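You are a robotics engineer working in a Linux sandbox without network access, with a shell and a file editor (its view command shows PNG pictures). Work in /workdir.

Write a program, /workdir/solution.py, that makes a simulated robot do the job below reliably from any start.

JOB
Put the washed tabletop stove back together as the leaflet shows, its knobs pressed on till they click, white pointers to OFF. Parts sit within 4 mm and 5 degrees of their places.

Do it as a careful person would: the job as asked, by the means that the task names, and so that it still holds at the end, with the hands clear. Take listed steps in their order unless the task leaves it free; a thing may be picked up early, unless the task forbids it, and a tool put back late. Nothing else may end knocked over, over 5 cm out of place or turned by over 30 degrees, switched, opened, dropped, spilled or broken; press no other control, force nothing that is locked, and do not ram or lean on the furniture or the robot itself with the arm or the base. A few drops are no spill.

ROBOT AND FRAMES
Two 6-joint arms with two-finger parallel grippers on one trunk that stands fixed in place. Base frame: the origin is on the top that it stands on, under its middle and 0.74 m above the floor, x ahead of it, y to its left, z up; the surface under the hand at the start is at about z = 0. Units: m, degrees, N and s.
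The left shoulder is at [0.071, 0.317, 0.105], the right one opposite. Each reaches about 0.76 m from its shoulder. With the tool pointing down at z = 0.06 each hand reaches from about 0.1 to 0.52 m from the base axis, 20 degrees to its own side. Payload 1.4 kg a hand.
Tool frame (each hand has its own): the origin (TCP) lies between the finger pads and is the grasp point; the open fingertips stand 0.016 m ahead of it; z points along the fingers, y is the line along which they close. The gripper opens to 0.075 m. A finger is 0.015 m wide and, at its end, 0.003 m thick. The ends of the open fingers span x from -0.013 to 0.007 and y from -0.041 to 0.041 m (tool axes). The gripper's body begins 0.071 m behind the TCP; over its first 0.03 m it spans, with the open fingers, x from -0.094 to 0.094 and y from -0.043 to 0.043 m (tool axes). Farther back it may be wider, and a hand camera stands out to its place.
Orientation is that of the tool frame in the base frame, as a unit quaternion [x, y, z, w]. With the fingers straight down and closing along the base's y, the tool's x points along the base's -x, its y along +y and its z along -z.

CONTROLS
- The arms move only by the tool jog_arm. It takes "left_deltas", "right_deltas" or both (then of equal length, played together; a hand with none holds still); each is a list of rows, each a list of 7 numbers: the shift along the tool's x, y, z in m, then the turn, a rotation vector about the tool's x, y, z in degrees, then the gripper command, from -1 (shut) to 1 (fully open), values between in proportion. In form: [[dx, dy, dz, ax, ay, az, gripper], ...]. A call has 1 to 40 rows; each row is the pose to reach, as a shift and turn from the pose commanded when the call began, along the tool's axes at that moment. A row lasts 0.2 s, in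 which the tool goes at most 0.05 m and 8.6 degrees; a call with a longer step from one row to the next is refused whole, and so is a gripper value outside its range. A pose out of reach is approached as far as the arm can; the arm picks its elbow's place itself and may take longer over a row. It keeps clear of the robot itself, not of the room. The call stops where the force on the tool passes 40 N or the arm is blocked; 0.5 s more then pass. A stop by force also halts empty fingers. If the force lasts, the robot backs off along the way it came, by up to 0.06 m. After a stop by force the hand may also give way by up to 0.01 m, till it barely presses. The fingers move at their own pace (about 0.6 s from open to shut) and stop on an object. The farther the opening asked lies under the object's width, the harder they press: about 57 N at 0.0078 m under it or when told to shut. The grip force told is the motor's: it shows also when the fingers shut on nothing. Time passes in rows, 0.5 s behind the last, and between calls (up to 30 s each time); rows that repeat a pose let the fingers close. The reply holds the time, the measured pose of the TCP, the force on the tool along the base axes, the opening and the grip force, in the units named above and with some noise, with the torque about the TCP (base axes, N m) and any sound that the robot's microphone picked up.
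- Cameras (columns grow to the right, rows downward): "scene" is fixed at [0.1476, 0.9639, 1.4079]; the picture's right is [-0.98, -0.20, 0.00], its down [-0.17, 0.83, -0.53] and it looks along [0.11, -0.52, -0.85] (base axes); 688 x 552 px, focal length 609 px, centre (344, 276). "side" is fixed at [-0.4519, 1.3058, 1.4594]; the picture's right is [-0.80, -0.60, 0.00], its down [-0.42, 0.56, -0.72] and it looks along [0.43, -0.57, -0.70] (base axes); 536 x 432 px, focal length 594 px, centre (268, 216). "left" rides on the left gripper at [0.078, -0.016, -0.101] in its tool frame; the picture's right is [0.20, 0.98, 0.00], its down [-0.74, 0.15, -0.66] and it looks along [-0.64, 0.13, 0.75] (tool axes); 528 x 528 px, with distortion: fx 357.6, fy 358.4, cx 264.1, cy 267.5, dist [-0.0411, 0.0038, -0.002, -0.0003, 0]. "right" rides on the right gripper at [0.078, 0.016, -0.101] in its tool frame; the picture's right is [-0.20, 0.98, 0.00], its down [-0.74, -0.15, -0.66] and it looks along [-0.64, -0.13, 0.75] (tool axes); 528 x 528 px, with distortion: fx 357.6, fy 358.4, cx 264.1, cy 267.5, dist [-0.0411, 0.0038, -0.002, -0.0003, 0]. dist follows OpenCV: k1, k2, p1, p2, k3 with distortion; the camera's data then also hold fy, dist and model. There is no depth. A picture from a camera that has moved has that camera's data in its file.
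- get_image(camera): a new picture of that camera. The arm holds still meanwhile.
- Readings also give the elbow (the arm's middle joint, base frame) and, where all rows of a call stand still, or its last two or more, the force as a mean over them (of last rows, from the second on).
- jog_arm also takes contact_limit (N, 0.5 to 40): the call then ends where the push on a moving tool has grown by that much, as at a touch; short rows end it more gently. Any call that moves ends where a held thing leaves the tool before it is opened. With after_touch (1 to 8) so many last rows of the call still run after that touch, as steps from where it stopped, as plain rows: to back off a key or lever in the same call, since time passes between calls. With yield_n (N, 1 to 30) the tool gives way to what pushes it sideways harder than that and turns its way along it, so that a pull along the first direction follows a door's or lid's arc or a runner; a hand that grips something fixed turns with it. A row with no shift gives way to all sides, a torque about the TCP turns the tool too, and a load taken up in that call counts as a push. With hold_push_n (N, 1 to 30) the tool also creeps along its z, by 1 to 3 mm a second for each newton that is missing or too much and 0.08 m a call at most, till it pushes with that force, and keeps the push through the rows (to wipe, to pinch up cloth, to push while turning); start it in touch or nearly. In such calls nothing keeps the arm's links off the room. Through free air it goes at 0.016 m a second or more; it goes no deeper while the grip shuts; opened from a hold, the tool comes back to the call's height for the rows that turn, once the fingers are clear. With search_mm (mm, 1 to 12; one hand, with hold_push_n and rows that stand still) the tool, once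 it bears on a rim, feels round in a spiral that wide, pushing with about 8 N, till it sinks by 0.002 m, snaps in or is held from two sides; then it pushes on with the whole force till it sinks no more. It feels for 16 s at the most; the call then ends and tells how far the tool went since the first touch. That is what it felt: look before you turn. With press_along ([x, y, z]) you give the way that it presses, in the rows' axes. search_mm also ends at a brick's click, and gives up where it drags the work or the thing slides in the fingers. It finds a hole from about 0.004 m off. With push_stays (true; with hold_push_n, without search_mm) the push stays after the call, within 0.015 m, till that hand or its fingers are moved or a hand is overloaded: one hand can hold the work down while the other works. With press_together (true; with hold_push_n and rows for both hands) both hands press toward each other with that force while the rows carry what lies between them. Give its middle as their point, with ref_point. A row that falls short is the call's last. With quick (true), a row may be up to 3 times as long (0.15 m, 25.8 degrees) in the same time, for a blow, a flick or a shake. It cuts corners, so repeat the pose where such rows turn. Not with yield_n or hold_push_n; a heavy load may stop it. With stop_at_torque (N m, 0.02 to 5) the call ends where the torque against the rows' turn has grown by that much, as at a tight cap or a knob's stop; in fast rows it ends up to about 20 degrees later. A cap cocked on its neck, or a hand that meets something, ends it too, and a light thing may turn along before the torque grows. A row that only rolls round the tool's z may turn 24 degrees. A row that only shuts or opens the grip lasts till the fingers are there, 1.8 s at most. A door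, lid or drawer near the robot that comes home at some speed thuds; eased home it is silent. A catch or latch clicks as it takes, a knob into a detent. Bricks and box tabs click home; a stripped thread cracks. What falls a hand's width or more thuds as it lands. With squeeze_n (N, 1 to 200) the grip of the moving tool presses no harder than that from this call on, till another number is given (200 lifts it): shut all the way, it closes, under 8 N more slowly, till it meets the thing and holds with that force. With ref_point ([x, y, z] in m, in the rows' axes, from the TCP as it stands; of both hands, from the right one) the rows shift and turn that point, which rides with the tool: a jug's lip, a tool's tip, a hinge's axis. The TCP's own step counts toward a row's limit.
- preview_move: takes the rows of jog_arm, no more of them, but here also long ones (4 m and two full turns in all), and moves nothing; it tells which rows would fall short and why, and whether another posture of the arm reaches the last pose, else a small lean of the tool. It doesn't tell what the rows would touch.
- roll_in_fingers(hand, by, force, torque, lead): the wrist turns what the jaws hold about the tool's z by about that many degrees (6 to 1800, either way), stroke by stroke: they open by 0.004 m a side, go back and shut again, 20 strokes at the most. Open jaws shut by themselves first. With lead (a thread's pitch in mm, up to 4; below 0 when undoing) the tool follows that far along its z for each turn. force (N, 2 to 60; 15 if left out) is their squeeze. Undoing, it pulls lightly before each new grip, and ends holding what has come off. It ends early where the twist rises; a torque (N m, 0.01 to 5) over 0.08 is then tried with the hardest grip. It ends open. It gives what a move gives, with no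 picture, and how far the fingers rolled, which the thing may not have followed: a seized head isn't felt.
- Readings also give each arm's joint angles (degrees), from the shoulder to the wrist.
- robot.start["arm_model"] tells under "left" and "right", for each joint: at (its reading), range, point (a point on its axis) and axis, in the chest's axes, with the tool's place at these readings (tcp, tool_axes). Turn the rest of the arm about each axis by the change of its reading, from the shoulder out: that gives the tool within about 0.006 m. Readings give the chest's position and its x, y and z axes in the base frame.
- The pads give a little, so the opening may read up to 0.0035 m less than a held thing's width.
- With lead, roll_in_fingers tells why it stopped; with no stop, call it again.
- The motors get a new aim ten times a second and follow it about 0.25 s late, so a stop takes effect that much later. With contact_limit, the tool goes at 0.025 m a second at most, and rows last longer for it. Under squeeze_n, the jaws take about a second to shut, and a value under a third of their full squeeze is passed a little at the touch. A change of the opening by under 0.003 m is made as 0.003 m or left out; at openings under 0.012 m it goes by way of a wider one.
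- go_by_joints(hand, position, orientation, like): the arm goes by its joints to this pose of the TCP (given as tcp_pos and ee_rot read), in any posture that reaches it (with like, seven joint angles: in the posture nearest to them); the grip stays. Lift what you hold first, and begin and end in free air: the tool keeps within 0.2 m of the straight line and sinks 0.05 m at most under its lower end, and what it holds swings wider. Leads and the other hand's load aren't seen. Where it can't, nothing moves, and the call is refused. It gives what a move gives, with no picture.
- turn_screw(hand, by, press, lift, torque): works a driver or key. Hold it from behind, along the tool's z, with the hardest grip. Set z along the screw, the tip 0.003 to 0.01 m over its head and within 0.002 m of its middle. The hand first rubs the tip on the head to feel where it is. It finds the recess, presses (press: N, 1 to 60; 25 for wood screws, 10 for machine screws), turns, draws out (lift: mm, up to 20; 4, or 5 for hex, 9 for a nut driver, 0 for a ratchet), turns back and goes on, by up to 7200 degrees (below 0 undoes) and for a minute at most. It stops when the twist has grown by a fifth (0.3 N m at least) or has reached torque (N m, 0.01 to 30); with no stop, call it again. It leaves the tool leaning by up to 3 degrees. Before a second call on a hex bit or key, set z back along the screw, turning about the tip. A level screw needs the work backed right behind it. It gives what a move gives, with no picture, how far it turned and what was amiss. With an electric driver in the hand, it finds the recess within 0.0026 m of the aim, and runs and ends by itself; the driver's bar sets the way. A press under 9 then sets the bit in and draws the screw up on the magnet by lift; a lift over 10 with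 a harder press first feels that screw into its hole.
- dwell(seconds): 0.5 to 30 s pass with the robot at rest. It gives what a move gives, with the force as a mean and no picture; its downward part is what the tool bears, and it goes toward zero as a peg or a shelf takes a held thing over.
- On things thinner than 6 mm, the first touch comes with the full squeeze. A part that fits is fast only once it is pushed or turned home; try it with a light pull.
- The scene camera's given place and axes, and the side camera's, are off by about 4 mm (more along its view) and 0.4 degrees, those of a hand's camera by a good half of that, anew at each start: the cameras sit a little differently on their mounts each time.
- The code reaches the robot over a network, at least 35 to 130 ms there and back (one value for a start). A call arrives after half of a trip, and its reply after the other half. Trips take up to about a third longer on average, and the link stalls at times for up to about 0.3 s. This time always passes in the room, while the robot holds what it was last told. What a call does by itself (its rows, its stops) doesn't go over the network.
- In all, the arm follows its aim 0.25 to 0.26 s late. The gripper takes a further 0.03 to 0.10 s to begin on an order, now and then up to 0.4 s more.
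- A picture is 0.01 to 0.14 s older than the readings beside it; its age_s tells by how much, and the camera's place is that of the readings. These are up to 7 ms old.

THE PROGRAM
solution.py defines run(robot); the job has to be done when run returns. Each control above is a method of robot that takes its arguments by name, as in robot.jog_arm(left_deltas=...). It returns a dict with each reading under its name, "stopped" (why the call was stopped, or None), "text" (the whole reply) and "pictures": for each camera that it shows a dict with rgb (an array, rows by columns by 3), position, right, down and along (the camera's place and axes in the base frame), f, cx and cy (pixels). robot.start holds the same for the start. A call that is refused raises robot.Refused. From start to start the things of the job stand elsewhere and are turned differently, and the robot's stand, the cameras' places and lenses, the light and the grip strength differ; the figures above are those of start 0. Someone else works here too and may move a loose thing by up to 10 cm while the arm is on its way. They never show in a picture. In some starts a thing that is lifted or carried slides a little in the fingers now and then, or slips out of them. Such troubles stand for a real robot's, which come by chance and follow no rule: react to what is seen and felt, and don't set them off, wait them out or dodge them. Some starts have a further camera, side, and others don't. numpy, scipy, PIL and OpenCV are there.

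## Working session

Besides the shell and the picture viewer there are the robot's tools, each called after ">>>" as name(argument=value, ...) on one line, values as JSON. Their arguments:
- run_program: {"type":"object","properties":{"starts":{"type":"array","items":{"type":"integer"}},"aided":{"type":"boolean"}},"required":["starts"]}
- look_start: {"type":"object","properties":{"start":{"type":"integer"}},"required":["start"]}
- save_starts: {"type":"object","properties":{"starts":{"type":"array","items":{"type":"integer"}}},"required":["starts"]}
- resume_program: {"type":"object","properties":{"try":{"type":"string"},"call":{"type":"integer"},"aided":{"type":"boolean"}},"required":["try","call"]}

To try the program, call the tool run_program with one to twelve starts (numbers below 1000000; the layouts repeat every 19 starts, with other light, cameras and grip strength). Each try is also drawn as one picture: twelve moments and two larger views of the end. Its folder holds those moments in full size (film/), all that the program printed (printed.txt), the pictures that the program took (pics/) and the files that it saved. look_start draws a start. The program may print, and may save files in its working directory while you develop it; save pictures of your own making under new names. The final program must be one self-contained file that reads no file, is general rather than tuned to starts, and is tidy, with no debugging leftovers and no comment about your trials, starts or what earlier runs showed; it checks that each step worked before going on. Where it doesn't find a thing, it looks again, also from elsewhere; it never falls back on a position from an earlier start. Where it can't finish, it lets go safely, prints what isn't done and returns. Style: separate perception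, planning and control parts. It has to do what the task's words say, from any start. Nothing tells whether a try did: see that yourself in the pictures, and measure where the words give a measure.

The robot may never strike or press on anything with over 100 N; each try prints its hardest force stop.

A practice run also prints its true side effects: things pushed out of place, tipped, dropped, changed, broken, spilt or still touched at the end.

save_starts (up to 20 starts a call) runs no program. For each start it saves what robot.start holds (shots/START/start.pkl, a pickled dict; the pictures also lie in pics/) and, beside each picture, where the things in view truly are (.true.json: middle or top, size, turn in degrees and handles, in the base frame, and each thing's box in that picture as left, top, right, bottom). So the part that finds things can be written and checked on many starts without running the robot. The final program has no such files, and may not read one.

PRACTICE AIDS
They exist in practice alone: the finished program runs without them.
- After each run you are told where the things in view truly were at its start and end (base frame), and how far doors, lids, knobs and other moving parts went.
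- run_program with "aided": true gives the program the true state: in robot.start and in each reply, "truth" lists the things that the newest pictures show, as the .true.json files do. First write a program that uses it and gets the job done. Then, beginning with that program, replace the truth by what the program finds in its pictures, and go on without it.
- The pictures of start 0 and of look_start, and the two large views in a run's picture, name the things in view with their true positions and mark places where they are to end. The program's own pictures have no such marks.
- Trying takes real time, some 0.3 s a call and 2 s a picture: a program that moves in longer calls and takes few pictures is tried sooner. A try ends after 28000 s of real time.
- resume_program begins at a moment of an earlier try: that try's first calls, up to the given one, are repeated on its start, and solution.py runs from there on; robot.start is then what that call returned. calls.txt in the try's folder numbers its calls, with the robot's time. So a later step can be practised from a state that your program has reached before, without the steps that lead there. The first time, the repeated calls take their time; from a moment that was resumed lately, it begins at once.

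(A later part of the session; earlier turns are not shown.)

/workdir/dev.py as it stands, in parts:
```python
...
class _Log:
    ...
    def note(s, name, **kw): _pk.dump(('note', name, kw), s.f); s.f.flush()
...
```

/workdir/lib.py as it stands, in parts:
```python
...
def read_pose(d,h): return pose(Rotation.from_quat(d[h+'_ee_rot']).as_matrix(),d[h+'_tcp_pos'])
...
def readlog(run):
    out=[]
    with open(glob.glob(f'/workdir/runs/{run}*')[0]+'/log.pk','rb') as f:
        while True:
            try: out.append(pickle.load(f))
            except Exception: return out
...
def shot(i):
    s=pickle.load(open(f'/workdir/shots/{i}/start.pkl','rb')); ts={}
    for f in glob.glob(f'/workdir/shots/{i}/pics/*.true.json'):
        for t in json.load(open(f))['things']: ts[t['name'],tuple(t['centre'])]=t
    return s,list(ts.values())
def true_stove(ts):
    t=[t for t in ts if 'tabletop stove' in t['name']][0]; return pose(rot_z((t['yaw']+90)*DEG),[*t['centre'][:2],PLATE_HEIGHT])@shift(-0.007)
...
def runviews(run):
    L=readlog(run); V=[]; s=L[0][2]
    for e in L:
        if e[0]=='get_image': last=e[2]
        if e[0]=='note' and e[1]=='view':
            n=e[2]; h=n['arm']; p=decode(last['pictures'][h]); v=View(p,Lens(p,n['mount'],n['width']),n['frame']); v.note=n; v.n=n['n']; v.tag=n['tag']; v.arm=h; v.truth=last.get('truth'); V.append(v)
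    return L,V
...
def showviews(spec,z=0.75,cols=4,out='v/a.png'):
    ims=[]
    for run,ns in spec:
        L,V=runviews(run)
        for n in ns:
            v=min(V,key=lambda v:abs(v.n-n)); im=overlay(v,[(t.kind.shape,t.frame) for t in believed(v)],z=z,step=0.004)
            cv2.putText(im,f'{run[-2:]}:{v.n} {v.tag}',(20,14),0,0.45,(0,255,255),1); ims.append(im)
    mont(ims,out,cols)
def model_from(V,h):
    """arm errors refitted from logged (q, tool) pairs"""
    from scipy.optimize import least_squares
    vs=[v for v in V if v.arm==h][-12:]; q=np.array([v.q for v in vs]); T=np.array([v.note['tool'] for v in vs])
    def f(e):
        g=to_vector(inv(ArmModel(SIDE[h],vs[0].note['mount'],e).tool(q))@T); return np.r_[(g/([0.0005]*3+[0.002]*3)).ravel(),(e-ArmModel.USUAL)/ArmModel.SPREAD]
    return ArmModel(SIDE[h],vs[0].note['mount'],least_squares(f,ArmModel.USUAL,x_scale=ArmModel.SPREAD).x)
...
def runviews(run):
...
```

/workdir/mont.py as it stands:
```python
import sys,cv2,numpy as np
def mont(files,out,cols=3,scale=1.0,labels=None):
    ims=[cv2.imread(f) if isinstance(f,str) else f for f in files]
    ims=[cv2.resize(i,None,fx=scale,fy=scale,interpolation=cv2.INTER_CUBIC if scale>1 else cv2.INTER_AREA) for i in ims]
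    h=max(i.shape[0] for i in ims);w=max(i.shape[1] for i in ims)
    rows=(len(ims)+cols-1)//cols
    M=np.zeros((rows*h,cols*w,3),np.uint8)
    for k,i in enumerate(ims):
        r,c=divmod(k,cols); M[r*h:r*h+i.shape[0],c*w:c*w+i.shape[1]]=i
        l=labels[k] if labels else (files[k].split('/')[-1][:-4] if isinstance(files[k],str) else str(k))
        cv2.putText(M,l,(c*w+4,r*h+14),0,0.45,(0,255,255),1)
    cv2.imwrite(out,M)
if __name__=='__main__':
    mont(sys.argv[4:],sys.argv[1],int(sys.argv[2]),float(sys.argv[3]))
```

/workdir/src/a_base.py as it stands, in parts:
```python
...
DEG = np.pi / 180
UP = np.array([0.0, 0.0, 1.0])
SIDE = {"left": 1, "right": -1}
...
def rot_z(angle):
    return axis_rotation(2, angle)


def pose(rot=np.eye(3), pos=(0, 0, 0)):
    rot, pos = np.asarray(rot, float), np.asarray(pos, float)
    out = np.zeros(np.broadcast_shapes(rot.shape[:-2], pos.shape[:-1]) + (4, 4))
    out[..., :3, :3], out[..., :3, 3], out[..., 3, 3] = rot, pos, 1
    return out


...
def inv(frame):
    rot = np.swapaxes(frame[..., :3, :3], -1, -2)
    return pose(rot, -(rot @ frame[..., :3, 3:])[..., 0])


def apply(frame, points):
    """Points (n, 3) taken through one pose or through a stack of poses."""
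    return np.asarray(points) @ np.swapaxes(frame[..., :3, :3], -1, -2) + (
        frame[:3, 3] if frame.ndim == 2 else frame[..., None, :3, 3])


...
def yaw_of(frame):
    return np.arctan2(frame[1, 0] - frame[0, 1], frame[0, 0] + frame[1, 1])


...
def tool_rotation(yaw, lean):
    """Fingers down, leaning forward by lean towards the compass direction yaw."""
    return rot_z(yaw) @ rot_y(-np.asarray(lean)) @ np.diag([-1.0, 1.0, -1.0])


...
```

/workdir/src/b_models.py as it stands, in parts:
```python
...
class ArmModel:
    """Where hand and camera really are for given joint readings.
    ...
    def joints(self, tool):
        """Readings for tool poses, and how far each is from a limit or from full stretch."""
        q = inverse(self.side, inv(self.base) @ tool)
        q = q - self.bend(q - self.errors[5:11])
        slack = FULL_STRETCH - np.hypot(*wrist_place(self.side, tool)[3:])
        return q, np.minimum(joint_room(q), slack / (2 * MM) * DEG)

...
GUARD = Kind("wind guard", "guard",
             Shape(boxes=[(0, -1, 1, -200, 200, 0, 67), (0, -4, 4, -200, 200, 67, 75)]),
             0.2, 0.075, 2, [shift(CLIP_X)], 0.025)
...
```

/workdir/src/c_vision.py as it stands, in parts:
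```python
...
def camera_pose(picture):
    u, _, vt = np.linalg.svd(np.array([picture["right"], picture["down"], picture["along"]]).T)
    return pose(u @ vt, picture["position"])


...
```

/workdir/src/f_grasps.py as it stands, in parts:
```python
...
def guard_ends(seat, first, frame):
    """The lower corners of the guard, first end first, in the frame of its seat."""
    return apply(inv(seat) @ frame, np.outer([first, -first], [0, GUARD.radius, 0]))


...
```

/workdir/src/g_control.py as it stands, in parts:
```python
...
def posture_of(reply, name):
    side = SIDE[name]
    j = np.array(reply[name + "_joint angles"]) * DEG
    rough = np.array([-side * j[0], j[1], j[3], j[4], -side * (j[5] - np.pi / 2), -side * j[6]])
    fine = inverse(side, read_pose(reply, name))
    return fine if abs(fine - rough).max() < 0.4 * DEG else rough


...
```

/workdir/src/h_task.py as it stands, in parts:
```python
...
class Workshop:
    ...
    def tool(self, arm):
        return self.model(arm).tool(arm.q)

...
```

```bash
cd /workdir; for s in 63 62 58 72 74; do echo == $s; cut -c1-140 runs/017_start$s/dev.txt | grep -v 'Not put'; done
```

```text
== 63
 72  lacking ['small flame ring', 'knob'] 14
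 77    guard [ 333.8 -187.8   10.7] 0.5167708528606159
 79    under 0.7 [-0.5 -0.1 -3.  -0.  -1.5 -0.5]
 79  > wind guard 0 right final cost 5.8 lean 35
 87    reach [-0.4  0.2 -1.1]
 88    width 0.0076
 90    hold 0.82 [ 1.   0.2  0.8  0.3 -0.5  0.2]
 92    hold 0.91 [-0.8 -0.   0.3 -0.   0.1 -0. ]
 96    both 0.77 [ 1.5  1.1  1.   0.5 -0.5 -0. ]
115    both 0.81 [ 0.   0.2  0.3  0.3 -0.5  0.2]
115    ends [  -0.4  201.9   14.7    0.2 -197.6   33.8]
133    both 0.66 [-0.   0.2 -1.3 -0.5  0.2 -0.1]
133    ends [   0.2  201.6   -1.     1.  -198.4   -0.6]
142    rests 0.64 [-4.   0.4 -1.1  0.   1.3  0. ]
142  inspect
147    rests 0.65 [-3.7  0.7 -1.1  0.1  1.1  0.1]
148 cpu 37 clock 298.1
== 62
 70  lacking ['knob'] 16
 75    guard [ 397.9 -417.     9. ] 0.6093003564910391
 77    under 0.74 [ 0.7 -0.1 -1.6 -0.  -0.5  0.4]
 77  > wind guard 0 right final cost 4.9 lean 30
 81    reach [-0.3  0.2  0.3]
 82    width 0.0076
 84    hold 0.88 [-0.2  0.2  0.9  0.3  0.1 -0. ]
 86    hold 0.95 [-0.9  0.   0.2  0.  -0.1  0.1]
 90    both 0.65 [-0.4  1.7  0.7  0.1 -0.1  0.3]
109    both 0.66 [-0.5 -1.5  0.3 -0.2  0.2 -0.1]
109    ends [   1.1  199.6   13.4   -0.3 -199.6   37.5]
127    both 0.61 [-0.9 -1.6 -0.7 -0.6  0.3  0.2]
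127    ends [   1.4  198.7    0.7    1.  -201.3    1.5]
136    rests 0.58 [ 0.  -0.1 -0.1 -0.1 -0.7 -0. ]
136  inspect
141    rests 0.58 [-0.1  0.4 -0.5 -0.1 -0.4 -0. ]
142 cpu 36 clock 298.9
== 58
 62  lacking [] 16
 67    guard [ 397.1 -286.4    8.3] 0.7072386345162095
 69    under 0.8 [-4.4  0.  -2.2  0.   3.9 -0.1]
 69  > wind guard 0 right final cost 4.7 lean 35
 73    reach [ 0.9 -0.4  1. ]
 74    width 0.0077
 76    hold 0.8 [ 0.4  0.5  1.9  0.7 -0.8  0. ]
 78    hold 0.67 [ 0.6  0.3  1.   0.4 -0.8 -0.2]
 82    both 0.78 [ 2.1  1.8 -2.8  1.3 -1.7  0. ]
101    both 0.78 [ 0.1 -1.7 -0.5 -0.1  0.1 -0.2]
101    ends [   0.4  200.2   10.1   -1.9 -199.1   34. ]
119    both 0.7 [-0.4  0.9 -0.8  0.1  0.   0.3]
119    ends [   0.4  202.     1.7    0.7 -197.9   -1.7]
128    rests 0.63 [-0.   0.8 -0.3  0.  -0.7 -0. ]
128  inspect
133    rests 0.61 [ 0.1  0.9 -0.1  0.  -0.8  0. ]
134 cpu 33 clock 290.9
== 72
 70  lacking ['large flame ring'] 15
 75    guard [ 414.3 -236.3   12.4] 0.7326353043412935
 77    under 0.66 [-8.2  0.1 -5.1  0.   3.4 -0.6]
 77  > wind guard 0 right final cost 5.9 lean 35
 81    reach [ 0.5  0.1 -0. ]
 82    width 0.0077
 84    hold 0.82 [ 1.2  0.4  1.1  0.6 -0.4  0.3]
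 86    hold 0.91 [-1.3 -0.1  0.3 -0.2 -0.  -0.1]
 90    both 0.83 [  1.5 -10.9  -0.7   1.4  -0.1   0.3]
109    both 0.85 [ 0.8 -3.  -0.6 -0.6 -0.1 -0.3]
109    ends [   0.7  198.     9.6   -1.8 -201.2   35.4]
127    both 0.53 [-2.1  8.1 -0.   2.8  0.6  1.3]
127    ends [  -3.5  212.1   25.9    8.5 -186.7   -3.3]
131    hold 0.59 [-0.2 -0.2  0.6 -0.4  0.7 -0.1]
135    both 0.66 [  0.9 -12.7   0.2  -3.4  -2.1  -1. ]
154    both 0.67 [ 1.1 -1.4 -3.3 -1.6 -0.1 -0.1]
154    ends [   0.2  199.     4.2    1.8 -199.7   36.9]
172    both 0.71 [-0.6  0.1 -5.  -4.2  0.  -0.1]
172    ends [   2.4  201.7   -7.4   -1.1 -197.6   14.9]
176    hold 0.67 [-0.2 -0.  -0.   0.  -0.   0. ]
180    both 0.73 [-0.5  2.4  1.3  0.3  0.9  0.2]
199    both 0.76 [-0.2 -1.8  2.6 -0.6  0.1 -0.8]
199    ends [   5.9  201.6   17.2   -1.  -197.8   39.6]
203    hold 0.74 [ 0.3  0.  -0.3 -0.  -1.4  0.3]
207    both 0.77 [ 0.  -0.  -1.4 -1.1 -0.1 -0.1]
226    both 0.67 [ 1.  -1.3  1.5  0.9 -0.3 -0. ]
226    ends [  -1.2  202.2   19.7    0.8 -197.5   33.1]
244    both 0.64 [-0.1 -1.1 -6.1 -3.6  0.4  0.6]
244    ends [   1.4  205.8   -3.4    6.4 -193.9   10.2]
248    hold 0.57 [-1.7 -0.  -0.5 -0.   0.   0.2]
252    both 0.62 [-0.3 -9.9 -1.   0.2  0.4  0.1]
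271    both 0.66 [ 1.6  1.4 -3.  -1.6  0.1 -0.4]
271    ends [   0.9  200.5    2.5   -1.6 -198.    37. ]
289    both 0.63 [-1.7  2.9 -1.9 -1.   0.9  0. ]
289    ends [   1.4  204.4   -3.5   -0.1 -195.7    0.4]
298    rests 0.75 [-0.7  0.4  0.8  0.1  0.1 -0. ]
298  inspect
303    rests 0.74 [-0.9  0.7  0.7  0.1  0.2  0. ]
304 cpu 56 clock 531.2
== 74
 64  lacking [] 16
 69    guard [ 365.8 -230.8   13.3] 0.6557648026692684
 71    under 0.63 [-6.1  0.  -3.8  0.   4.  -0.5]
 71  > wind guard 0 right final cost 3.4 lean 30
 75    reach [-0.6 -0.2  0.4]
 76    width 0.0076
 78    hold 0.88 [-0.6  0.3  1.2  0.4  0.2 -0. ]
 80    hold 0.81 [ 0.7 -0.3 -0.6 -0.4 -0.3 -0.7]
 84    both 0.47 [ -2.  -12.1   1.1  -0.4   1.4   0.5]
103    both 0.5 [-0.2 -4.5 -4.3  1.9  1.6  0.1]
103    ends [   2.   197.5   17.6    1.6 -202.4   24.7]
121    both 0.64 [  2.2 -13.    1.8  -5.1  -1.8  -0.2]
121    ends [   3.1  185.2   -7.1    0.  -213.5   25.1]
125    hold 0.83 [ 0.  -0.1  0.4 -0.2 -0.3 -0.1]
129    both 0.51 [ 2.7 -3.4 -6.2  1.4  0.2  0.4]
148    both 0.46 [ 0.4 -2.1 -1.5  0.6  0.5 -0.3]
148    ends [   2.5  200.3   14.     0.4 -199.5   28.1]
166    both 0.45 [-2.4 -4.7 -0.1 -1.5  2.  -0.7]
166    ends [   4.3  196.2    9.7   -3.6 -203.7   11.1]
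175    rests 0.54 [ 1.6 -0.9  3.5 -1.3  1.3  0.2]
180    rests 0.7 [-1.5 -2.4  8.5 -2.7  1.8 -0.5]
180 Setback: the wind guard doesn't rest as it should
184    guard [349.5  54.3  63.9] 0.5327018681164548
186    under 0.9 [-1.4  0.   0.1  0.   0.9  0.2]
186  > wind guard 0 left final cost 3.0 lean 27
192    reach [-0.4 -0.3  0.2]
193    width 0.0076
195    hold 0.94 [ 0.7 -0.1 -0.  -0.1  0.  -0.2]
197    hold 0.92 [ 0.2 -0.1 -0.1 -0.1 -0.1  0.1]
201    both 0.78 [-0.  -2.4  3.6 -0.3 -0.3 -0.1]
220    both 0.88 [ 0.2 -2.2  0.6 -2.4  0.1 -0.3]
220    ends [  -1.6 -204.2   20.9    0.3  195.8   26.1]
238    both 0.75 [-0.5 -1.3 -1.   0.   0.1 -0.2]
238    ends [  -1.6 -204.7    5.5    2.5  195.3   -1.9]
247    rests 0.62 [-1.3 -1.4 -0.6  0.2  0.1 -0.2]
247  inspect
252    rests 0.62 [-0.7 -1.3 -0.5  0.1 -0.5 -0.1]
253 cpu 45 clock 504.1
```

```bash
cd /workdir; for s in 70 71 60; do echo == $s; cut -c1-140 runs/017_start$s/dev.txt | grep -v 'Not put' | grep -v "get a look" | head -70; done
```

```text
== 70
 70  lacking ['small flame cover'] 15
 75    guard [ 384.5 -139.7    8.7] 0.504802692244039
 77    under 0.68 [-2.1 -0.  -1.6  0.  -0.6 -0.8]
 77  > wind guard 0 right final cost 10.3 lean 45
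 85    reach [-0.6  0.6  0.3]
 86    width 0.0077
 88    hold 0.79 [-0.3 -0.5 -0.8 -0.7 -0.9  0.3]
 90    hold 0.81 [-0.5 -0.  -0.1  0.  -0.1 -0.2]
 94    both 0.78 [ 0.1  1.  -0.1 -0.1 -0.4  0.2]
113    both 0.75 [ 1.5 -1.1  0.2  0.3  0.1 -0.2]
113    ends [  -0.4  201.4   12.9   -0.4 -198.2   31.5]
131    both 0.47 [-2.4  4.   0.9  1.8  0.9  1.4]
131    ends [  -5.2  209.    32.     5.9 -190.     5.5]
135    hold 0.51 [ 0.3 -0.   0.  -0.1 -0.  -0.2]
139    both 0.58 [ 2.8 -7.8 -8.1 -3.  -1.  -0.8]
158    both 0.61 [-0.1 -0.6 -1.  -0.6  0.2 -0.1]
158    ends [  -0.2  201.2    8.6   -0.3 -197.9   35.5]
176    both 0.62 [-0.7 -0.9 -3.6 -0.7 -0.5  0.6]
176    ends [  -0.4  202.8    7.1    3.6 -197.2    3.9]
185    rests 0.44 [ 1.8  2.3  5.5 -1.5  0.4  0.1]
190    rests 0.36 [ 4.9  3.5  1.5 -0.2 -2.2  0.3]
190 Setback: the wind guard doesn't rest as it should
194    guard [421.9 138.5  56. ] 0.6888171427583247
196    under 0.97 [ 0.1 -0.  -0.  -0.   1.5  0.1]
196  > wind guard 0 left final cost 5.8 lean 24
202    reach [ 0.9  0.3 -1.4]
203    width 0.0077
205    hold 0.45 [-0.   0.  -0.2  0.1  0.3 -0.1]
207    hold 0.72 [ 1.1 -0.1  0.1 -0.1 -1.2 -0.6]
211    both 0.53 [-5.  -6.3  0.2 -4.2  1.6  0.3]
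230    both 0.48 [ 2.4 -1.1 -1.4 -0.1 -0.8 -0.8]
230    ends [   2.4 -196.6   13.5    9.1  202.8   35.6]
248    both 0.58 [ 0.1 -5.1 -2.2 -1.6  0.4 -0.7]
248    ends [   3.1 -203.9   16.8    8.8  195.9    7.6]
252    hold 0.71 [-1.4 16.7 12.8 16.   1.9 -0.1]
256    both 0.45 [  2.8 -32.1   3.9  -1.   -3.1  -0.8]
275    both 0.38 [ 1.1  0.4 -0.6  0.6  0.3 -0.4]
279    hold 0.65 [-0.6 16.5 -6.  16.   1.8 -0.8]
283    both 0.39 [ 0.5 -4.7 10.4  0.1 -1.8 -0.5]
287    hold 0.63 [ 0.9  0.1 -0.1  0.1  0.2  0.7]
291    both 0.33 [ 2.6 51.9 14.6  2.7 -2.9 -0.8]
295    hold 0.65 [-0.5  0.1 -0.1  0.1  0.7  0.4]
299    both 0.37 [ 1.5 46.8 13.2  2.6 -2.1 -1.1]
303    hold 0.71 [-1.4  0.1 -0.1  0.1  0.6  0.3]
307    both 0.28 [-1.6 19.4  9.8  2.9  1.3  0.1]
311    hold 0.8 [-1.   0.  -0.2  0.   0.5  0.3]
315    both 0.28 [-0.1 50.  10.3  3.3  0.7 -0.4]
319    hold 0.83 [-0.5 -0.  -0.1 -0.   0.2  0.3]
323    both 0.4 [-3.2 24.6  3.6 -0.2  2.1  0.5]
324 Setback: the wind guard doesn't go home
328    hold 0.82 [-0.2 -0.  -0.1 -0.   0.1  0. ]
331   STOP 331 stopped in row 7 (left hand): the force on the tool passed its limit at 41 N (the readings are from after the stop); the comm
331 Setback: the left arm was held up: stopped in row 7 (left hand): the force on the tool passed its limit at 41 N (the readings are from a
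339   STOP 339 stopped in row 9 (left hand): the force on the tool passed its limit at 42 N (the readings are from after the stop); the comm
339 Setback: the left arm was held up: stopped in row 9 (left hand): the force on the tool passed its limit at 42 N (the readings are from a
341   STOP 341 stopped in row 6 (left hand): the force on the tool changed by as much as was asked; the commanded pose now lies on the row's
349    guard [413.8 147.   85.3] 0.24028377168041812
381 Setback: no wind guard could be put on
382 cpu 78 clock 717.2
== 71
 70  lacking ['medium flame cover'] 15
 75    guard [ 336.  -290.3    9.5] 0.7682385415457978
 77    under 0.72 [-3.9  0.  -7.6  0.   2.  -0.1]
 79    under 0.76 [-1.7  0.  -5.   0.   0.7  0.1]
 79  > wind guard 0 right final cost 5.5 lean 30
 85    reach [-0.7 -0.1 -1.1]
 86    width 0.0076
 87   STOP 87 stopped in row 9 (right hand): the held thing left the tool; the commanded pose is now the measured one
 87 Setback: the right arm was held up: stopped in row 9 (right hand): the held thing left the tool; the commanded pose is now the measured 
113 Setback: no wind guard could be put on
114 cpu 52 clock 253.4
== 60
 70  lacking ['medium flame cover'] 15
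 70 Setback: no wind guard is within reach
 75    guard [ 392.9 -484.9   12.1] 0.5482210320191578
 75 Setback: no wind guard is within reach
 79    guard [ 392.7 -484.7   11.9] 0.5739345465180886
 79 Setback: no wind guard is within reach
 83    guard [ 392.8 -484.5   12.7] 0.580758302577186
 83 Setback: no wind guard is within reach
 87    guard [ 393.1 -484.    12.7] 0.5890383930800736
 87 Setback: no wind guard is within reach
 91    guard [ 392.5 -484.6   12.6] 0.5596028272532038
 91 Setback: no wind guard is within reach
 95    guard [ 392.7 -484.8   12.2] 0.5839547557328413
 95 Setback: no wind guard is within reach
 99    guard [ 392.6 -484.6   13.4] 0.5774527569837435
 99 Setback: no wind guard is within reach
103    guard [ 393.1 -484.5   12.3] 0.5772738201520027
103 Setback: no wind guard is within reach
107    guard [ 392.8 -484.7   12.9] 0.5613440601823539
107 Setback: no wind guard is within reach
111    guard [ 392.8 -484.4   13.3] 0.5758208234911706
111 Setback: no wind guard is within reach
115    guard [ 392.7 -484.6   12.2] 0.5823281586021669
115 Setback: no wind guard is within reach
115 Setback: no wind guard could be put on
116 cpu 36 clock 245.6
```

```bash
cd /workdir; export OMP_NUM_THREADS=1; cat > g1.py <<'EOF'
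from lib import *
def gtruth(ts):
    g=[t for t in ts or [] if 'wind guard' in t['name']]; return g[0] if g else None
def trace(run,a,b):
    L,V=runviews(run); n=0; R={}; last=L[0][2]; runs={}
    for e in L:
        if e[0] not in('note','start','refused'):
            n+=1
            if 'left_tcp_pos' in e[2]: last=e[2]
            R[n]=(e[0],e[1],last)
        if e[0]=='note' and e[1]=='run': runs[e[2]['n']]=e[2]
    arm=[r['arm'] for k,r in runs.items() if a<=k<=b and r['tag']=='weave'][0]; m=model_from([v for v in V if v.n<=b],arm); first=-SIDE[arm]
    ws=[v for v in V if v.tag in('watch','<listcomp>') and v.arm==arm]
    S=[v for v in V if v.n<=b][-1].note['stove']; seat=S@GUARD.seats[0]; St=true_stove(L[0][2]['truth'])
    hold=None
    for k in range(a,b+1):
        vs=[v for v in V if v.n==k]
        for v in vs:
            g=gtruth(v.truth)
            if g: print(k,v.tag,v.arm,'truth',(apply(inv(St@GUARD.seats[0]),np.array(g['centre']))-UP*0.0375)*1e3,'yaw',g['yaw']-yaw_of(St)/DEG,'tilt',g['tilt'])
        if k in runs and runs[k]['tag']=='weave':
            r=runs[k]
            nxt=[v for v in V if v.n>k][0]; prv=[v for v in V if v.n<k and v.arm==arm][-1]
            if hold is None or prv.n!=pn:
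                pn=prv.n; G=[f for kk,f,s in prv.note['things'] if kk=='wind guard'][0]; hold=inv(m.tool(prv.q))@G
                if (m.tool(r['q'])@hold)[0,0]<0: hold=hold@pose(rot_z(np.pi))
            e=guard_ends(seat,first,m.tool(r['q'])@hold); c=guard_ends(seat,first,m.tool(r['last'])@hold)
            print(k,'got',(e.ravel()*1e3).round(1),'cmd',(c.ravel()*1e3).round(0),'dq',((r['last']-r['q'])/DEG).round(1),np.round(R[k][2][arm+'_ft_force']))
    print('q',(r['q']/DEG).round())
if __name__=='__main__': trace(sys.argv[1],int(sys.argv[2]),int(sys.argv[3]))
EOF
python3 g1.py 017_start72 86 128; python3 g1.py 017_start70 111 132
```

```text
86 see_hold right truth [ -3.16 -24.55  43.5 ] yaw 89.0 tilt 2
88 look_at left truth [ -2.18 -23.53  43.5 ] yaw 89.0 tilt 2
89 watch left truth [ -2.18 -23.53  43.5 ] yaw 89.0 tilt 2
90 watch right truth [ -2.18 -23.53  43.5 ] yaw 89.0 tilt 2
91 got [   0.2  209.1   37.5    2.9 -190.4   56.9] cmd [   3.  216.   49.    7. -184.   60.] dq [ 0.4 -0.  -1.1 -0.6  0.   0.1] [-6. -5. -7.]
92 got [  -4.2  206.6   27.3   -2.1 -192.6   53.1] cmd [  -1.  214.   55.   -0. -186.   64.] dq [ 0.4 -2.1  0.1 -1.6  0.   0.6] [7. 4. 2.]
93 got [   0.5  205.8   34.8    0.8 -193.5   58.3] cmd [   4.  212.   48.    8. -188.   59.] dq [-0.3  0.2 -1.2 -0.7 -1.  -0.5] [-4. -3. -3.]
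94 got [  -3.2  203.4   28.6   -5.8 -195.7   55.1] cmd [  -1.  212.   57.   -3. -187.   66.] dq [ 0.4 -1.9 -0.1 -1.6 -0.2  0.5] [6. 3. 2.]
95 got [   2.8  203.9   27.8   -0.4 -195.3   53.1] cmd [   6.  211.   43.    8. -189.   56.] dq [-0.3  0.5 -2.2 -0.1 -1.1 -0.7] [ -9.  -5. -10.]
96 got [  -3.1  205.4   25.6   -4.9 -193.6   52.6] cmd [  -1.  213.   56.   -4. -187.   63.] dq [ 0.3 -2.9  1.3 -2.3 -0.4  0.5] [ 5.  2. -1.]
97 got [   4.1  204.6   26.5    1.3 -194.6   52.2] cmd [   6.  211.   42.    8. -189.   54.] dq [-0.3 -0.2 -0.8 -0.8 -1.2 -0.6] [-7. -5. -7.]
98 got [  -3.6  202.8   28.    -7.2 -196.5   51.6] cmd [  -2.  212.   54.   -5. -188.   60.] dq [ 0.4 -1.6 -0.2 -1.5 -0.5  0.5] [10.  7.  3.]
99 got [   2.1  205.2   24.3    1.6 -194.1   48.4] cmd [   5.  211.   39.    7. -189.   50.] dq [-0.3 -0.3 -0.6 -0.9 -1.  -0.4] [ 2.  3. -0.]
100 got [  -3.7  205.    22.3   -5.8 -194.2   47. ] cmd [  -2.  213.   49.   -4. -187.   56.] dq [ 0.2 -1.9  0.1 -1.5 -0.6  0.5] [6. 4. 1.]
101 got [   3.4  203.    20.9   -0.8 -196.2   45.6] cmd [   5.  210.   35.    6. -189.   47.] dq [-0.3  0.5 -1.7 -0.2 -1.3 -0.6] [-4. -3. -5.]
102 got [  -2.4  204.5   19.6   -6.1 -194.8   43.8] cmd [  -2.  213.   46.   -4. -187.   53.] dq [ 0.3 -1.5 -0.5 -1.  -0.7  0.3] [9. 6. 2.]
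103 got [   1.6  203.1   16.2    0.4 -196.1   41.3] cmd [   5.  211.   32.    6. -189.   44.] dq [-0.2 -0.1 -1.  -0.8 -0.9 -0.2] [-5. -4. -6.]
104 got [  -2.2  203.5   13.7   -5.9 -195.6   40.3] cmd [  -2.  213.   43.   -4. -187.   50.] dq [ 0.4 -2.3  0.7 -2.  -0.6  0.4] [9. 6. 3.]
105 got [   0.5  203.1   13.6   -0.7 -196.1   39.4] cmd [   5.  211.   28.    6. -189.   40.] dq [-0.4  0.3 -1.4 -0.7 -1.2 -0.3] [-5. -3. -5.]
106 got [  -2.2  205.5   14.    -3.4 -193.6   39.9] cmd [   2.  213.   34.   -1. -186.   47.] dq [ 0.4 -1.4 -0.  -1.5  0.1  0.5] [ 3.  0. -1.]
107 got [  -2.   211.4    6.3   -4.5 -187.3   38.8] cmd [   2.  220.   19.   -0. -179.   42.] dq [ 0.2  0.3 -1.7 -0.4 -0.3  0.3] [-9. -8. -8.]
108 watch left truth [-1.61  1.48 25.5 ] yaw 90.0 tilt 4
109 watch right truth [-1.61  1.48 25.5 ] yaw 90.0 tilt 4
110 got [  -2.   204.4   11.5    0.8 -194.8   36.6] cmd [  -4.  216.   26.    7. -184.   37.] dq [ 0.3  0.2 -1.3 -0.8 -1.1 -0.5] [-7. -8. -7.]
111 got [  -1.1  203.5    4.6   -2.3 -195.7   30.2] cmd [   2.  217.   35.    2. -183.   39.] dq [ 0.5 -1.8 -0.2 -2.1 -0.4  0.5] [6. 4. 1.]
112 got [   0.3  202.     7.     2.3 -197.2   32.1] cmd [   1.  214.   29.   11. -186.   34.] dq [-0.1  0.  -1.7 -0.8 -1.8 -0.6] [-6. -5. -6.]
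113 got [  -1.1  203.9    7.6   -3.5 -195.5   29.9] cmd [   2.  218.   43.    2. -182.   40.] dq [ 0.4 -2.1 -0.1 -2.4 -0.8  0.4] [7. 6. 2.]
114 got [   0.6  202.8   13.2    1.3 -196.6   33.7] cmd [  -0.  217.   35.   12. -183.   32.] dq [-0.2  0.1 -1.2 -1.5 -2.4 -1.1] [-4. -4. -5.]
115 got [  -1.4  204.2   12.5   -3.9 -195.4   29.1] cmd [   1.  219.   48.    2. -181.   38.] dq [ 0.3 -1.6 -0.8 -2.  -1.2  0.3] [ 4.  4. -2.]
116 got [  -0.1  202.9   13.8    2.8 -196.8   28.6] cmd [  -2.  219.   36.   13. -181.   27.] dq [-0.1  0.6 -2.  -1.1 -2.6 -1. ] [-1. -1. -1.]
117 got [  -1.3  204.5   13.8   -1.1 -195.3   27.3] cmd [   1.  220.   49.    3. -179.   35.] dq [ 0.5 -2.1  0.3 -3.  -1.1  0.8] [4. 2. 0.]
118 got [  -1.5  203.9   12.9    4.9 -195.8   25.8] cmd [  -3.  221.   36.   14. -178.   23.] dq [ 0.1 -0.  -0.8 -2.2 -2.5 -0.5] [-6. -5. -5.]
119 got [  -1.1  204.5   10.9   -2.7 -195.2   24.5] cmd [   1.  220.   48.    3. -179.   32.] dq [ 0.4 -2.5  0.8 -3.4 -1.4  0.5] [10.  6.  3.]
120 got [  -1.1  203.8   10.7    4.4 -196.    22.4] cmd [  -3.  221.   35.   14. -178.   20.] dq [-0.   0.1 -1.2 -1.9 -2.8 -0.7] [-5. -2. -4.]
121 got [  -1.5  204.4   10.7   -1.7 -195.5   20.4] cmd [   1.  220.   48.    3. -179.   29.] dq [ 0.5 -2.1  0.  -2.8 -1.2  0.7] [-1. -2. -4.]
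122 got [  -2.2  204.2   11.3    5.5 -195.6   19.5] cmd [  -3.  221.   35.   14. -178.   17.] dq [ 0.1 -0.3 -0.4 -2.5 -2.4 -0.3] [-6. -5. -4.]
123 got [   0.8  205.1   16.     4.6 -194.9   16.1] cmd [   2.  218.   46.    7. -181.   20.] dq [ 0.  -1.6  0.6 -2.8 -2.   0.9] [5. 4. 1.]
124 got [   0.3  206.9   20.2    6.1 -192.9    9.5] cmd [  -2.  219.   34.   13. -180.    4.] dq [-0.  -0.   0.3 -2.4 -2.1 -0.4] [3. 3. 4.]
125 got [   1.   207.8   19.     6.2 -191.9    4.8] cmd [   1.  216.   36.   11. -182.    4.] dq [-0.2 -0.7  0.6 -2.1 -1.6  0. ] [6. 6. 5.]
126 watch left truth [ 0.37  2.52 12.5 ] yaw 91.0 tilt 4
127 watch right truth [ 0.37  2.52 12.5 ] yaw 91.0 tilt 4
q [ 40.  31.  65.  58. -25. -41.]
111 got [  -2.7  201.5   12.4   -2.3 -198.    31.4] cmd [  -1.  214.   33.    3. -186.   38.] dq [ 0.3  0.2 -1.9 -0.9 -0.6  0.2] [-10.  -8.  -8.]
112 watch left truth [-0.65  3.5  25.5 ] yaw 90.0 tilt 3
113 watch right truth [-0.65  3.5  25.5 ] yaw 90.0 tilt 3
114 got [  -3.6  201.7    7.4    0.7 -197.1   38.5] cmd [  -3.  215.   27.    8. -184.   43.] dq [ 0.5  0.2 -1.5 -1.5 -0.6 -0.3] [-3. -3. -5.]
115 got [  -2.4  200.6   -1.2   -4.6 -197.9   32.5] cmd [   0.  218.   41.    2. -182.   46.] dq [ 0.4 -1.8 -0.2 -3.  -1.1  0.5] [11.  7.  1.]
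116 got [   0.   199.6    2.     0.9 -199.1   34. ] cmd [  -1.  216.   33.   10. -184.   40.] dq [-0.1  0.1 -2.  -1.5 -2.4 -0.6] [-6. -5. -5.]
117 got [  -1.9  201.5    1.9   -4.3 -197.5   30.3] cmd [  -1.  220.   50.    2. -180.   46.] dq [ 0.4 -2.  -0.5 -3.  -1.4  0.6] [8. 4. 1.]
118 got [  -0.4  200.5    7.5    1.9 -198.7   32.3] cmd [  -3.  218.   40.   11. -182.   38.] dq [ 0.1  0.  -1.8 -1.8 -2.4 -0.6] [-12.  -8.  -8.]
119 got [  -2.2  202.2    7.1   -3.8 -197.1   30.1] cmd [  -2.  221.   56.    2. -179.   46.] dq [ 0.5 -2.5  0.4 -3.7 -1.3  0.7] [7. 3. 0.]
120 got [  -1.3  201.4    7.8    1.6 -197.9   31.3] cmd [  -5.  220.   42.   12. -179.   36.] dq [-0.1 -0.  -1.4 -2.4 -3.  -0.6] [-6. -4. -5.]
121 got [  -1.9  202.5    7.    -4.8 -197.    26.6] cmd [  -2.  222.   58.    2. -178.   44.] dq [ 0.5 -2.4 -0.1 -3.5 -1.5  0.5] [ 6.  3. -1.]
122 got [  -0.9  201.4   10.2    2.1 -198.2   27.4] cmd [  -6.  221.   44.   13. -178.   32.] dq [ 0.1  0.2 -1.7 -2.4 -2.9 -0.7] [ 1.  1. -1.]
123 got [  -2.3  202.8    9.3   -3.8 -196.9   26.1] cmd [  -2.  222.   58.    2. -178.   41.] dq [ 0.5 -2.6  0.8 -4.2 -1.4  0.8] [6. 2. 0.]
124 got [  -2.6  202.2    9.1    3.1 -197.5   24.6] cmd [  -6.  221.   44.   13. -178.   29.] dq [ 0.1 -0.2 -0.9 -2.9 -2.8 -0.3] [-8. -7. -7.]
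125 got [  -2.1  202.9    7.4   -1.  -196.9   20.9] cmd [  -2.  222.   57.    2. -178.   38.] dq [ 0.6 -2.3 -0.1 -3.3 -1.4  1.4] [ 1. -1. -3.]
126 got [  -2.   201.8   10.1    3.1 -198.    22.4] cmd [  -6.  221.   43.   13. -178.   26.] dq [ 0.1  0.2 -1.3 -2.6 -2.9 -0.4] [-5. -4. -2.]
127 got [  -0.3  204.2   14.9    2.3 -195.8   17.9] cmd [  -1.  219.   56.    7. -180.   29.] dq [ 0.1 -1.7  0.3 -3.2 -2.1  0.9] [7. 4. 1.]
128 got [  -1.9  205.9   20.1    3.2 -194.1   13.7] cmd [  -5.  219.   43.   11. -180.   14.] dq [-0.  -0.5  0.8 -3.5 -2.2 -0.4] [6. 4. 4.]
129 got [  -0.   206.6   23.7    2.6 -193.2   11.5] cmd [  -1.  217.   46.    7. -182.   13.] dq [-0.  -0.9  1.1 -3.3 -1.6  0.4] [4. 4. 4.]
130 watch left truth [-0.63  2.5  16.5 ] yaw 90.0 tilt 3
131 watch right truth [-0.63  2.5  16.5 ] yaw 90.0 tilt 3
q [ 39.  32.  67.  45. -34. -42.]
```

```bash
cd /workdir; export OMP_NUM_THREADS=1; python3 g1.py 017_start74 146 184 | cut -c1-170; python3 g1.py 017_start70 156 215 | grep truth; python3 - <<'EOF'
from lib import *
showviews([('017_start74',[83,84,165,166,173,175]),('017_start70',[175,176,183,185,210,211])],z=0.75)
EOF
```

```text
146 got [   0.4  206.1   14.7   -3.  -193.    41.8] cmd [   3.  211.   23.   -2. -188.   47.] dq [ 0.4  0.9 -2.8  1.1  0.5  0.5] [-4. -8. -8.]
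147 watch left truth [-1.25  4.54 32.5 ] yaw 89.0 tilt 2
148 watch right truth [-1.25  4.54 32.5 ] yaw 89.0 tilt 2
149 got [   0.1  202.6   12.6    2.2 -195.9   46.4] cmd [   2.  209.   17.    5. -189.   47.] dq [ 0.6  0.5 -1.1 -0.4  0.6 -0. ] [-2. -6. -4.]
150 got [   1.1  202.7   13.4   -3.8 -196.1   43.9] cmd [   4.  213.   25.   -2. -186.   42.] dq [ 0.6 -0.9  0.6 -2.3  0.5  0.6] [4. 2. 2.]
151 got [   1.4  201.5   12.9   -1.3 -197.3   42.9] cmd [   3.  211.   18.    7. -188.   39.] dq [-0.   0.8 -1.2 -0.8 -0.8 -0.8] [-5. -5. -4.]
152 got [   0.7  202.5   13.1   -3.2 -196.6   39.9] cmd [   4.  215.   24.   -1. -185.   37.] dq [ 0.6 -0.5  0.3 -2.5  0.2  0.7] [5. 4. 6.]
153 got [   2.4  201.6   12.9    4.  -197.5   39.7] cmd [   3.  214.   18.   11. -186.   33.] dq [-0.   1.1 -1.2 -1.1 -1.3 -0.5] [-1. -2. -1.]
154 got [   1.3  202.6   12.3   -2.6 -196.6   37.8] cmd [   4.  217.   23.   -0. -183.   31.] dq [ 0.6 -0.7  1.2 -3.4 -0.2  0.8] [4. 2. 3.]
155 got [   2.2  201.8   12.1    4.2 -197.5   35.5] cmd [   2.  216.   17.   11. -184.   27.] dq [ 0.1  1.3 -1.2 -1.5 -1.5 -0.4] [-0. -1.  1.]
156 got [   1.5  202.3   11.5   -2.9 -197.1   32.6] cmd [   4.  219.   22.   -0. -181.   26.] dq [ 0.7 -0.3  0.7 -3.4 -0.2  0.8] [5. 4. 6.]
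157 got [   1.2  201.7   10.1    2.7 -197.7   32.2] cmd [   1.  219.   16.   11. -181.   21.] dq [ 0.2  1.1 -0.6 -2.4 -1.5 -0.5] [-4. -5. -4.]
158 got [   1.3  201.7    9.3   -3.  -197.8   28. ] cmd [   4.  219.   21.   -0. -181.   23.] dq [ 0.9 -0.2  0.3 -3.2  0.   0.9] [6. 3. 6.]
159 got [   1.2  201.1    8.2    2.4 -198.4   28.2] cmd [   1.  219.   15.   11. -181.   18.] dq [ 0.4  1.  -0.7 -2.4 -1.3 -0.5] [ -7. -11.  -5.]
160 got [   1.   201.2    8.4   -3.5 -198.4   25.5] cmd [   4.  219.   21.   -0. -181.   20.] dq [ 1.  -0.6  0.8 -3.7  0.2  0.9] [ 4. -1.  4.]
161 got [   1.1  200.7    7.3    1.7 -198.9   25.5] cmd [   1.  219.   15.   11. -181.   15.] dq [ 0.3  1.1 -0.9 -2.4 -1.5 -0.6] [-4. -8. -2.]
162 got [   2.   201.4    9.1    0.9 -198.4   19.8] cmd [   5.  217.   18.    4. -183.    9.] dq [ 0.3 -0.3  1.4 -3.9 -0.9  0.9] [3. 2. 6.]
163 got [   1.9  202.6   11.     2.2 -197.4   15.8] cmd [   2.  217.   13.    9. -183.    0.] dq [-0.1  0.3  1.6 -4.  -1.8 -0.3] [1. 2. 7.]
164 got [   2.6  203.7   14.6    2.5 -196.3    9.8] cmd [   4.  215.    8.    7. -185.   -6.] dq [ 0.   1.   1.4 -3.4 -1.2  0.1] [2. 1. 8.]
165 watch left truth [-2.35  2.59 23.5 ] yaw 89.0 tilt 3
166 watch right truth [-2.35  2.59 23.5 ] yaw 89.0 tilt 3
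172 look_at left truth [-0.51 -0.51 12.5 ] yaw 89.0 tilt 4
175 look_at right truth [-0.51 -0.51 12.5 ] yaw 89.0 tilt 4
177 look_at right truth [-0.51 -0.51 12.5 ] yaw 89.0 tilt 4
180 look_at left truth [-0.51 -0.51 12.5 ] yaw 89.0 tilt 4
182 look_at left truth [-0.51 -0.51 12.5 ] yaw 89.0 tilt 4
184 look_at left truth [-0.51 -0.51 12.5 ] yaw 89.0 tilt 4
q [ 55.  23.  71.  46. -15. -32.]
157 watch left truth [-1.68  5.48 29.5 ] yaw 90.0 tilt 6
158 watch right truth [-1.68  5.48 30.5 ] yaw 90.0 tilt 6
175 watch left truth [-2.63  2.47 14.5 ] yaw 90.0 tilt 4
176 watch right truth [-2.63  2.47 14.5 ] yaw 90.0 tilt 4
182 look_at left truth [-0.63  2.5  12.5 ] yaw 90.0 tilt 4
185 look_at right truth [-0.63  2.5  12.5 ] yaw 90.0 tilt 4
187 look_at right truth [-0.63  2.5  12.5 ] yaw 90.0 tilt 4
190 look_at left truth [ 1.39  1.54 -0.5 ] yaw 90.0 tilt 2
192 look_at left truth [ 1.39  1.54 -0.5 ] yaw 90.0 tilt 2
194 look_at left truth [ 1.39  1.54 -0.5 ] yaw 90.0 tilt 2
196 hover_over left truth [ 1.39  1.54 -0.5 ] yaw 90.0 tilt 2
205 see_hold left truth [ 4.33  4.59 -0.5 ] yaw 91.0 tilt 3
207 see_hold left truth [-7.58 -0.62 37.5 ] yaw 90.0 tilt 7
209 look_at right truth [-7.58 -0.62 37.5 ] yaw 90.0 tilt 7
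210 watch left truth [-7.58 -0.62 37.5 ] yaw 90.0 tilt 7
211 watch right truth [-7.58 -0.62 37.5 ] yaw 90.0 tilt 7
```

View /workdir/v/a.png

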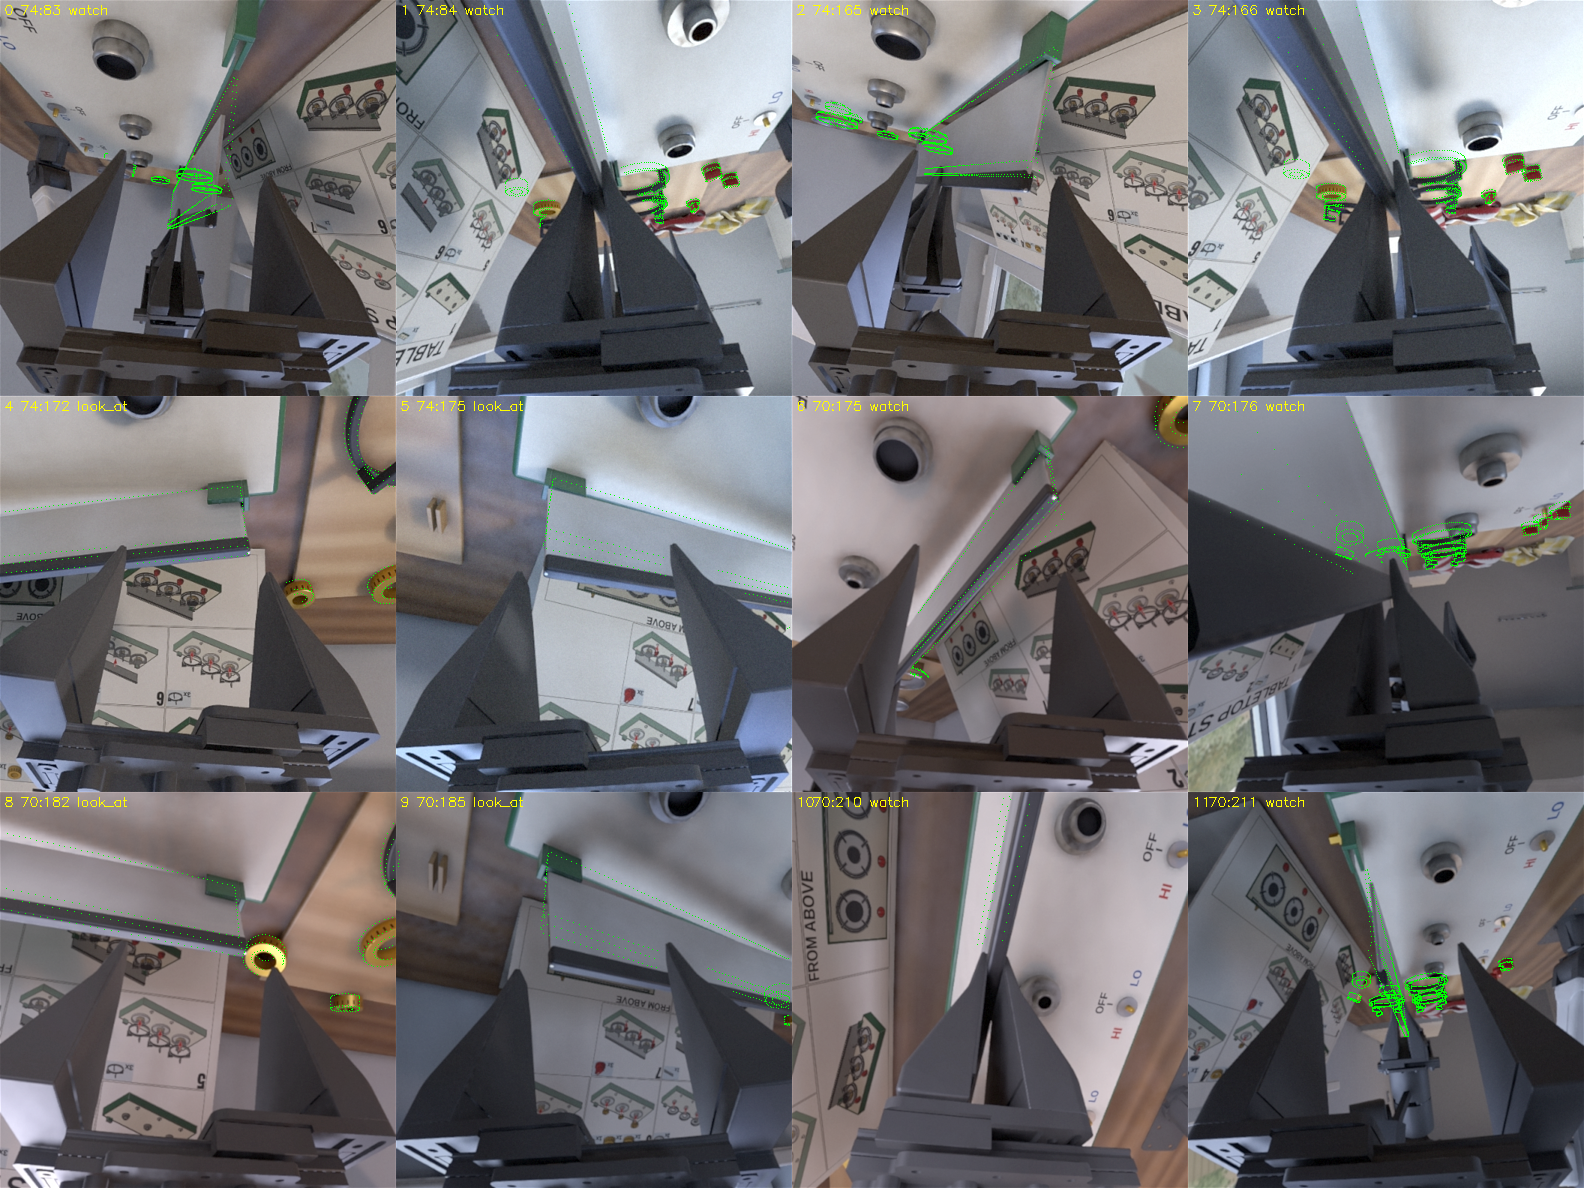

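```bash
cd /workdir; export OMP_NUM_THREADS=1; cat > calls.py <<'EOF'
from lib import *
def calls(run):
    L=readlog(run); n=0; R={}
    for e in L:
        if e[0] not in('note','start','refused'): n+=1; R[n]=e
    return L,R
if __name__=='__main__':
  L,R=calls(sys.argv[1])
  for k in range(int(sys.argv[2]),int(sys.argv[3])+1):
    name,kw,r=R[k]
    if name=='get_image': print(k,'img',kw); continue
    h='left' if 'left_deltas' in kw or kw.get('hand')=='left' else 'right'
    print(k,name,h,len(kw.get(h+'_deltas',[])),np.array(r[h+'_tcp_pos'])*1e3,(posture_of(r,h)/DEG).round(1),r[h+'_ft_force'],r[h+'_gripper_width'],r.get('heard'),(r['stopped'] or '')[:60])
EOF
python3 calls.py 017_start70 186 207; python3 - <<'EOF'
from calls import *
for s in (63,62,58,72,74,70):
    L,R=calls('017_start%d'%s); print(s,[(k,r[2].get('heard')) for k,r in R.items() if r[2].get('heard')])
s0,_=shot(0); m=ArmModel(-1,inv(read_pose(s0,'right'))@camera_pose(s0['pictures']['right']))
print('least forward lean for room>3, rows z, cols radius .25...5')
for z in (0.12,0.135,0.15,0.165,0.18,0.2):
    row=[]
    for r in (0.25,0.3,0.35,0.4,0.45,0.5):
        lean=np.arange(-10,50)*DEG; q,room=m.joints(pose(tool_rotation(0*lean,lean),[0.06+r,-0.3,z])); ok=room>3*DEG
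        row.append(round(lean[ok.argmax()]/DEG) if ok.any() else None)
    print(z,row)
EOF
```

```text
186 jog_arm right 12 [390.3 -30.6 167.9] [42.1 28.5 58.7 77.7 19.3 53.8] [2.2, 2.2, 0.4] 0.075 None 
187 img {'camera': 'right'}
188 jog_arm right 16 [ 264.2 -442.3  200.2] [-34.5  -7.5  93.6  78.1   0.7   0.6] [3.3, -0.9, 1.8] 0.075 None 
189 jog_arm left 14 [401.  321.2 170.5] [  5.3  13.8  77.6  81.7 -10.1 -66.6] [-5.0, 0.1, -3.1] 0.075 None 
190 img {'camera': 'left'}
191 jog_arm left 21 [410.4 -43.7 216.6] [-44.7  28.7  52.3  61.6  -0.8  -0.4] [-4.4, 4.0, -4.1] 0.075 None 
192 img {'camera': 'left'}
193 jog_arm left 15 [430.3 349.1 208.6] [ 6.9 15.9 67.1 75.9 -1.1  1.5] [2.2, -0.1, 2.5] 0.075 None 
194 img {'camera': 'left'}
195 jog_arm left 18 [420.5  98.  185.5] [ -14.7   21.1   73.    78.9   22.9 -104. ] [-1.6, 0.5, 0.1] 0.075 None 
196 img {'camera': 'left'}
197 jog_arm left 4 [419.9  96.9 184.9] [ -14.9   21.    73.4   78.6   22.8 -104.3] [-1.5, 1.8, 0.0] 0.03 None 
198 jog_arm left 11 [423.4  94.2 151.7] [ -14.8   23.2   78.    74.2   23.9 -104.3] [4.2, 0.3, 0.9] 0.03 None 
199 jog_arm left 5 [423.1 100.5 181.9] [ -13.7   23.8   70.5   81.5   24.5 -102.7] [-6.1, -0.4, -3.3] 0.03 None 
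200 jog_arm left 11 [422.5  95.1 153.3] [ -14.8   23.1   77.6   74.7   23.4 -104. ] [5.4, 0.9, 2.3] 0.03 None 
201 jog_arm left 5 [423.6  99.3 182. ] [ -13.8   23.5   71.    80.9   24.6 -103.2] [-4.4, -0.2, -3.2] 0.03 None 
202 jog_arm left 18 [422.4  94.2 132.7] [ -14.8   22.5   83.5   68.8   24.  -104.2] [3.4, 0.3, 1.1] 0.03 None 
203 jog_arm left 4 [423.1  94.9 132. ] [ -14.8   22.5   83.5   68.7   23.6 -104.3] [3.2, -0.5, 1.5] 0.0077 None 
204 jog_arm left 9 [427.1 100.2 135.2] [ -15.2   26.7   74.7   77.3   19.7 -104.8] [-12.4, -0.9, -23.1] 0.0083 None 
205 img {'camera': 'left'}
206 jog_arm left 24 [414.8  98.4 175.6] [ -15.3   19.    77.8   75.7   21.5 -104.9] [-4.1, 0.9, -3.7] 0.0077 None 
207 img {'camera': 'left'}
63 []
62 []
58 []
72 []
74 []
70 []
least forward lean for room>3, rows z, cols radius .25...5
0.12 [-10, -10, -5, 1, 8, 19]
0.135 [-10, -7, -2, 3, 10, 21]
0.15 [-6, -4, 1, 6, 12, 23]
0.165 [-2, 0, 3, 8, 15, 25]
0.18 [2, 3, 6, 11, 17, 28]
0.2 [7, 8, 10, 14, 21, 31]
```

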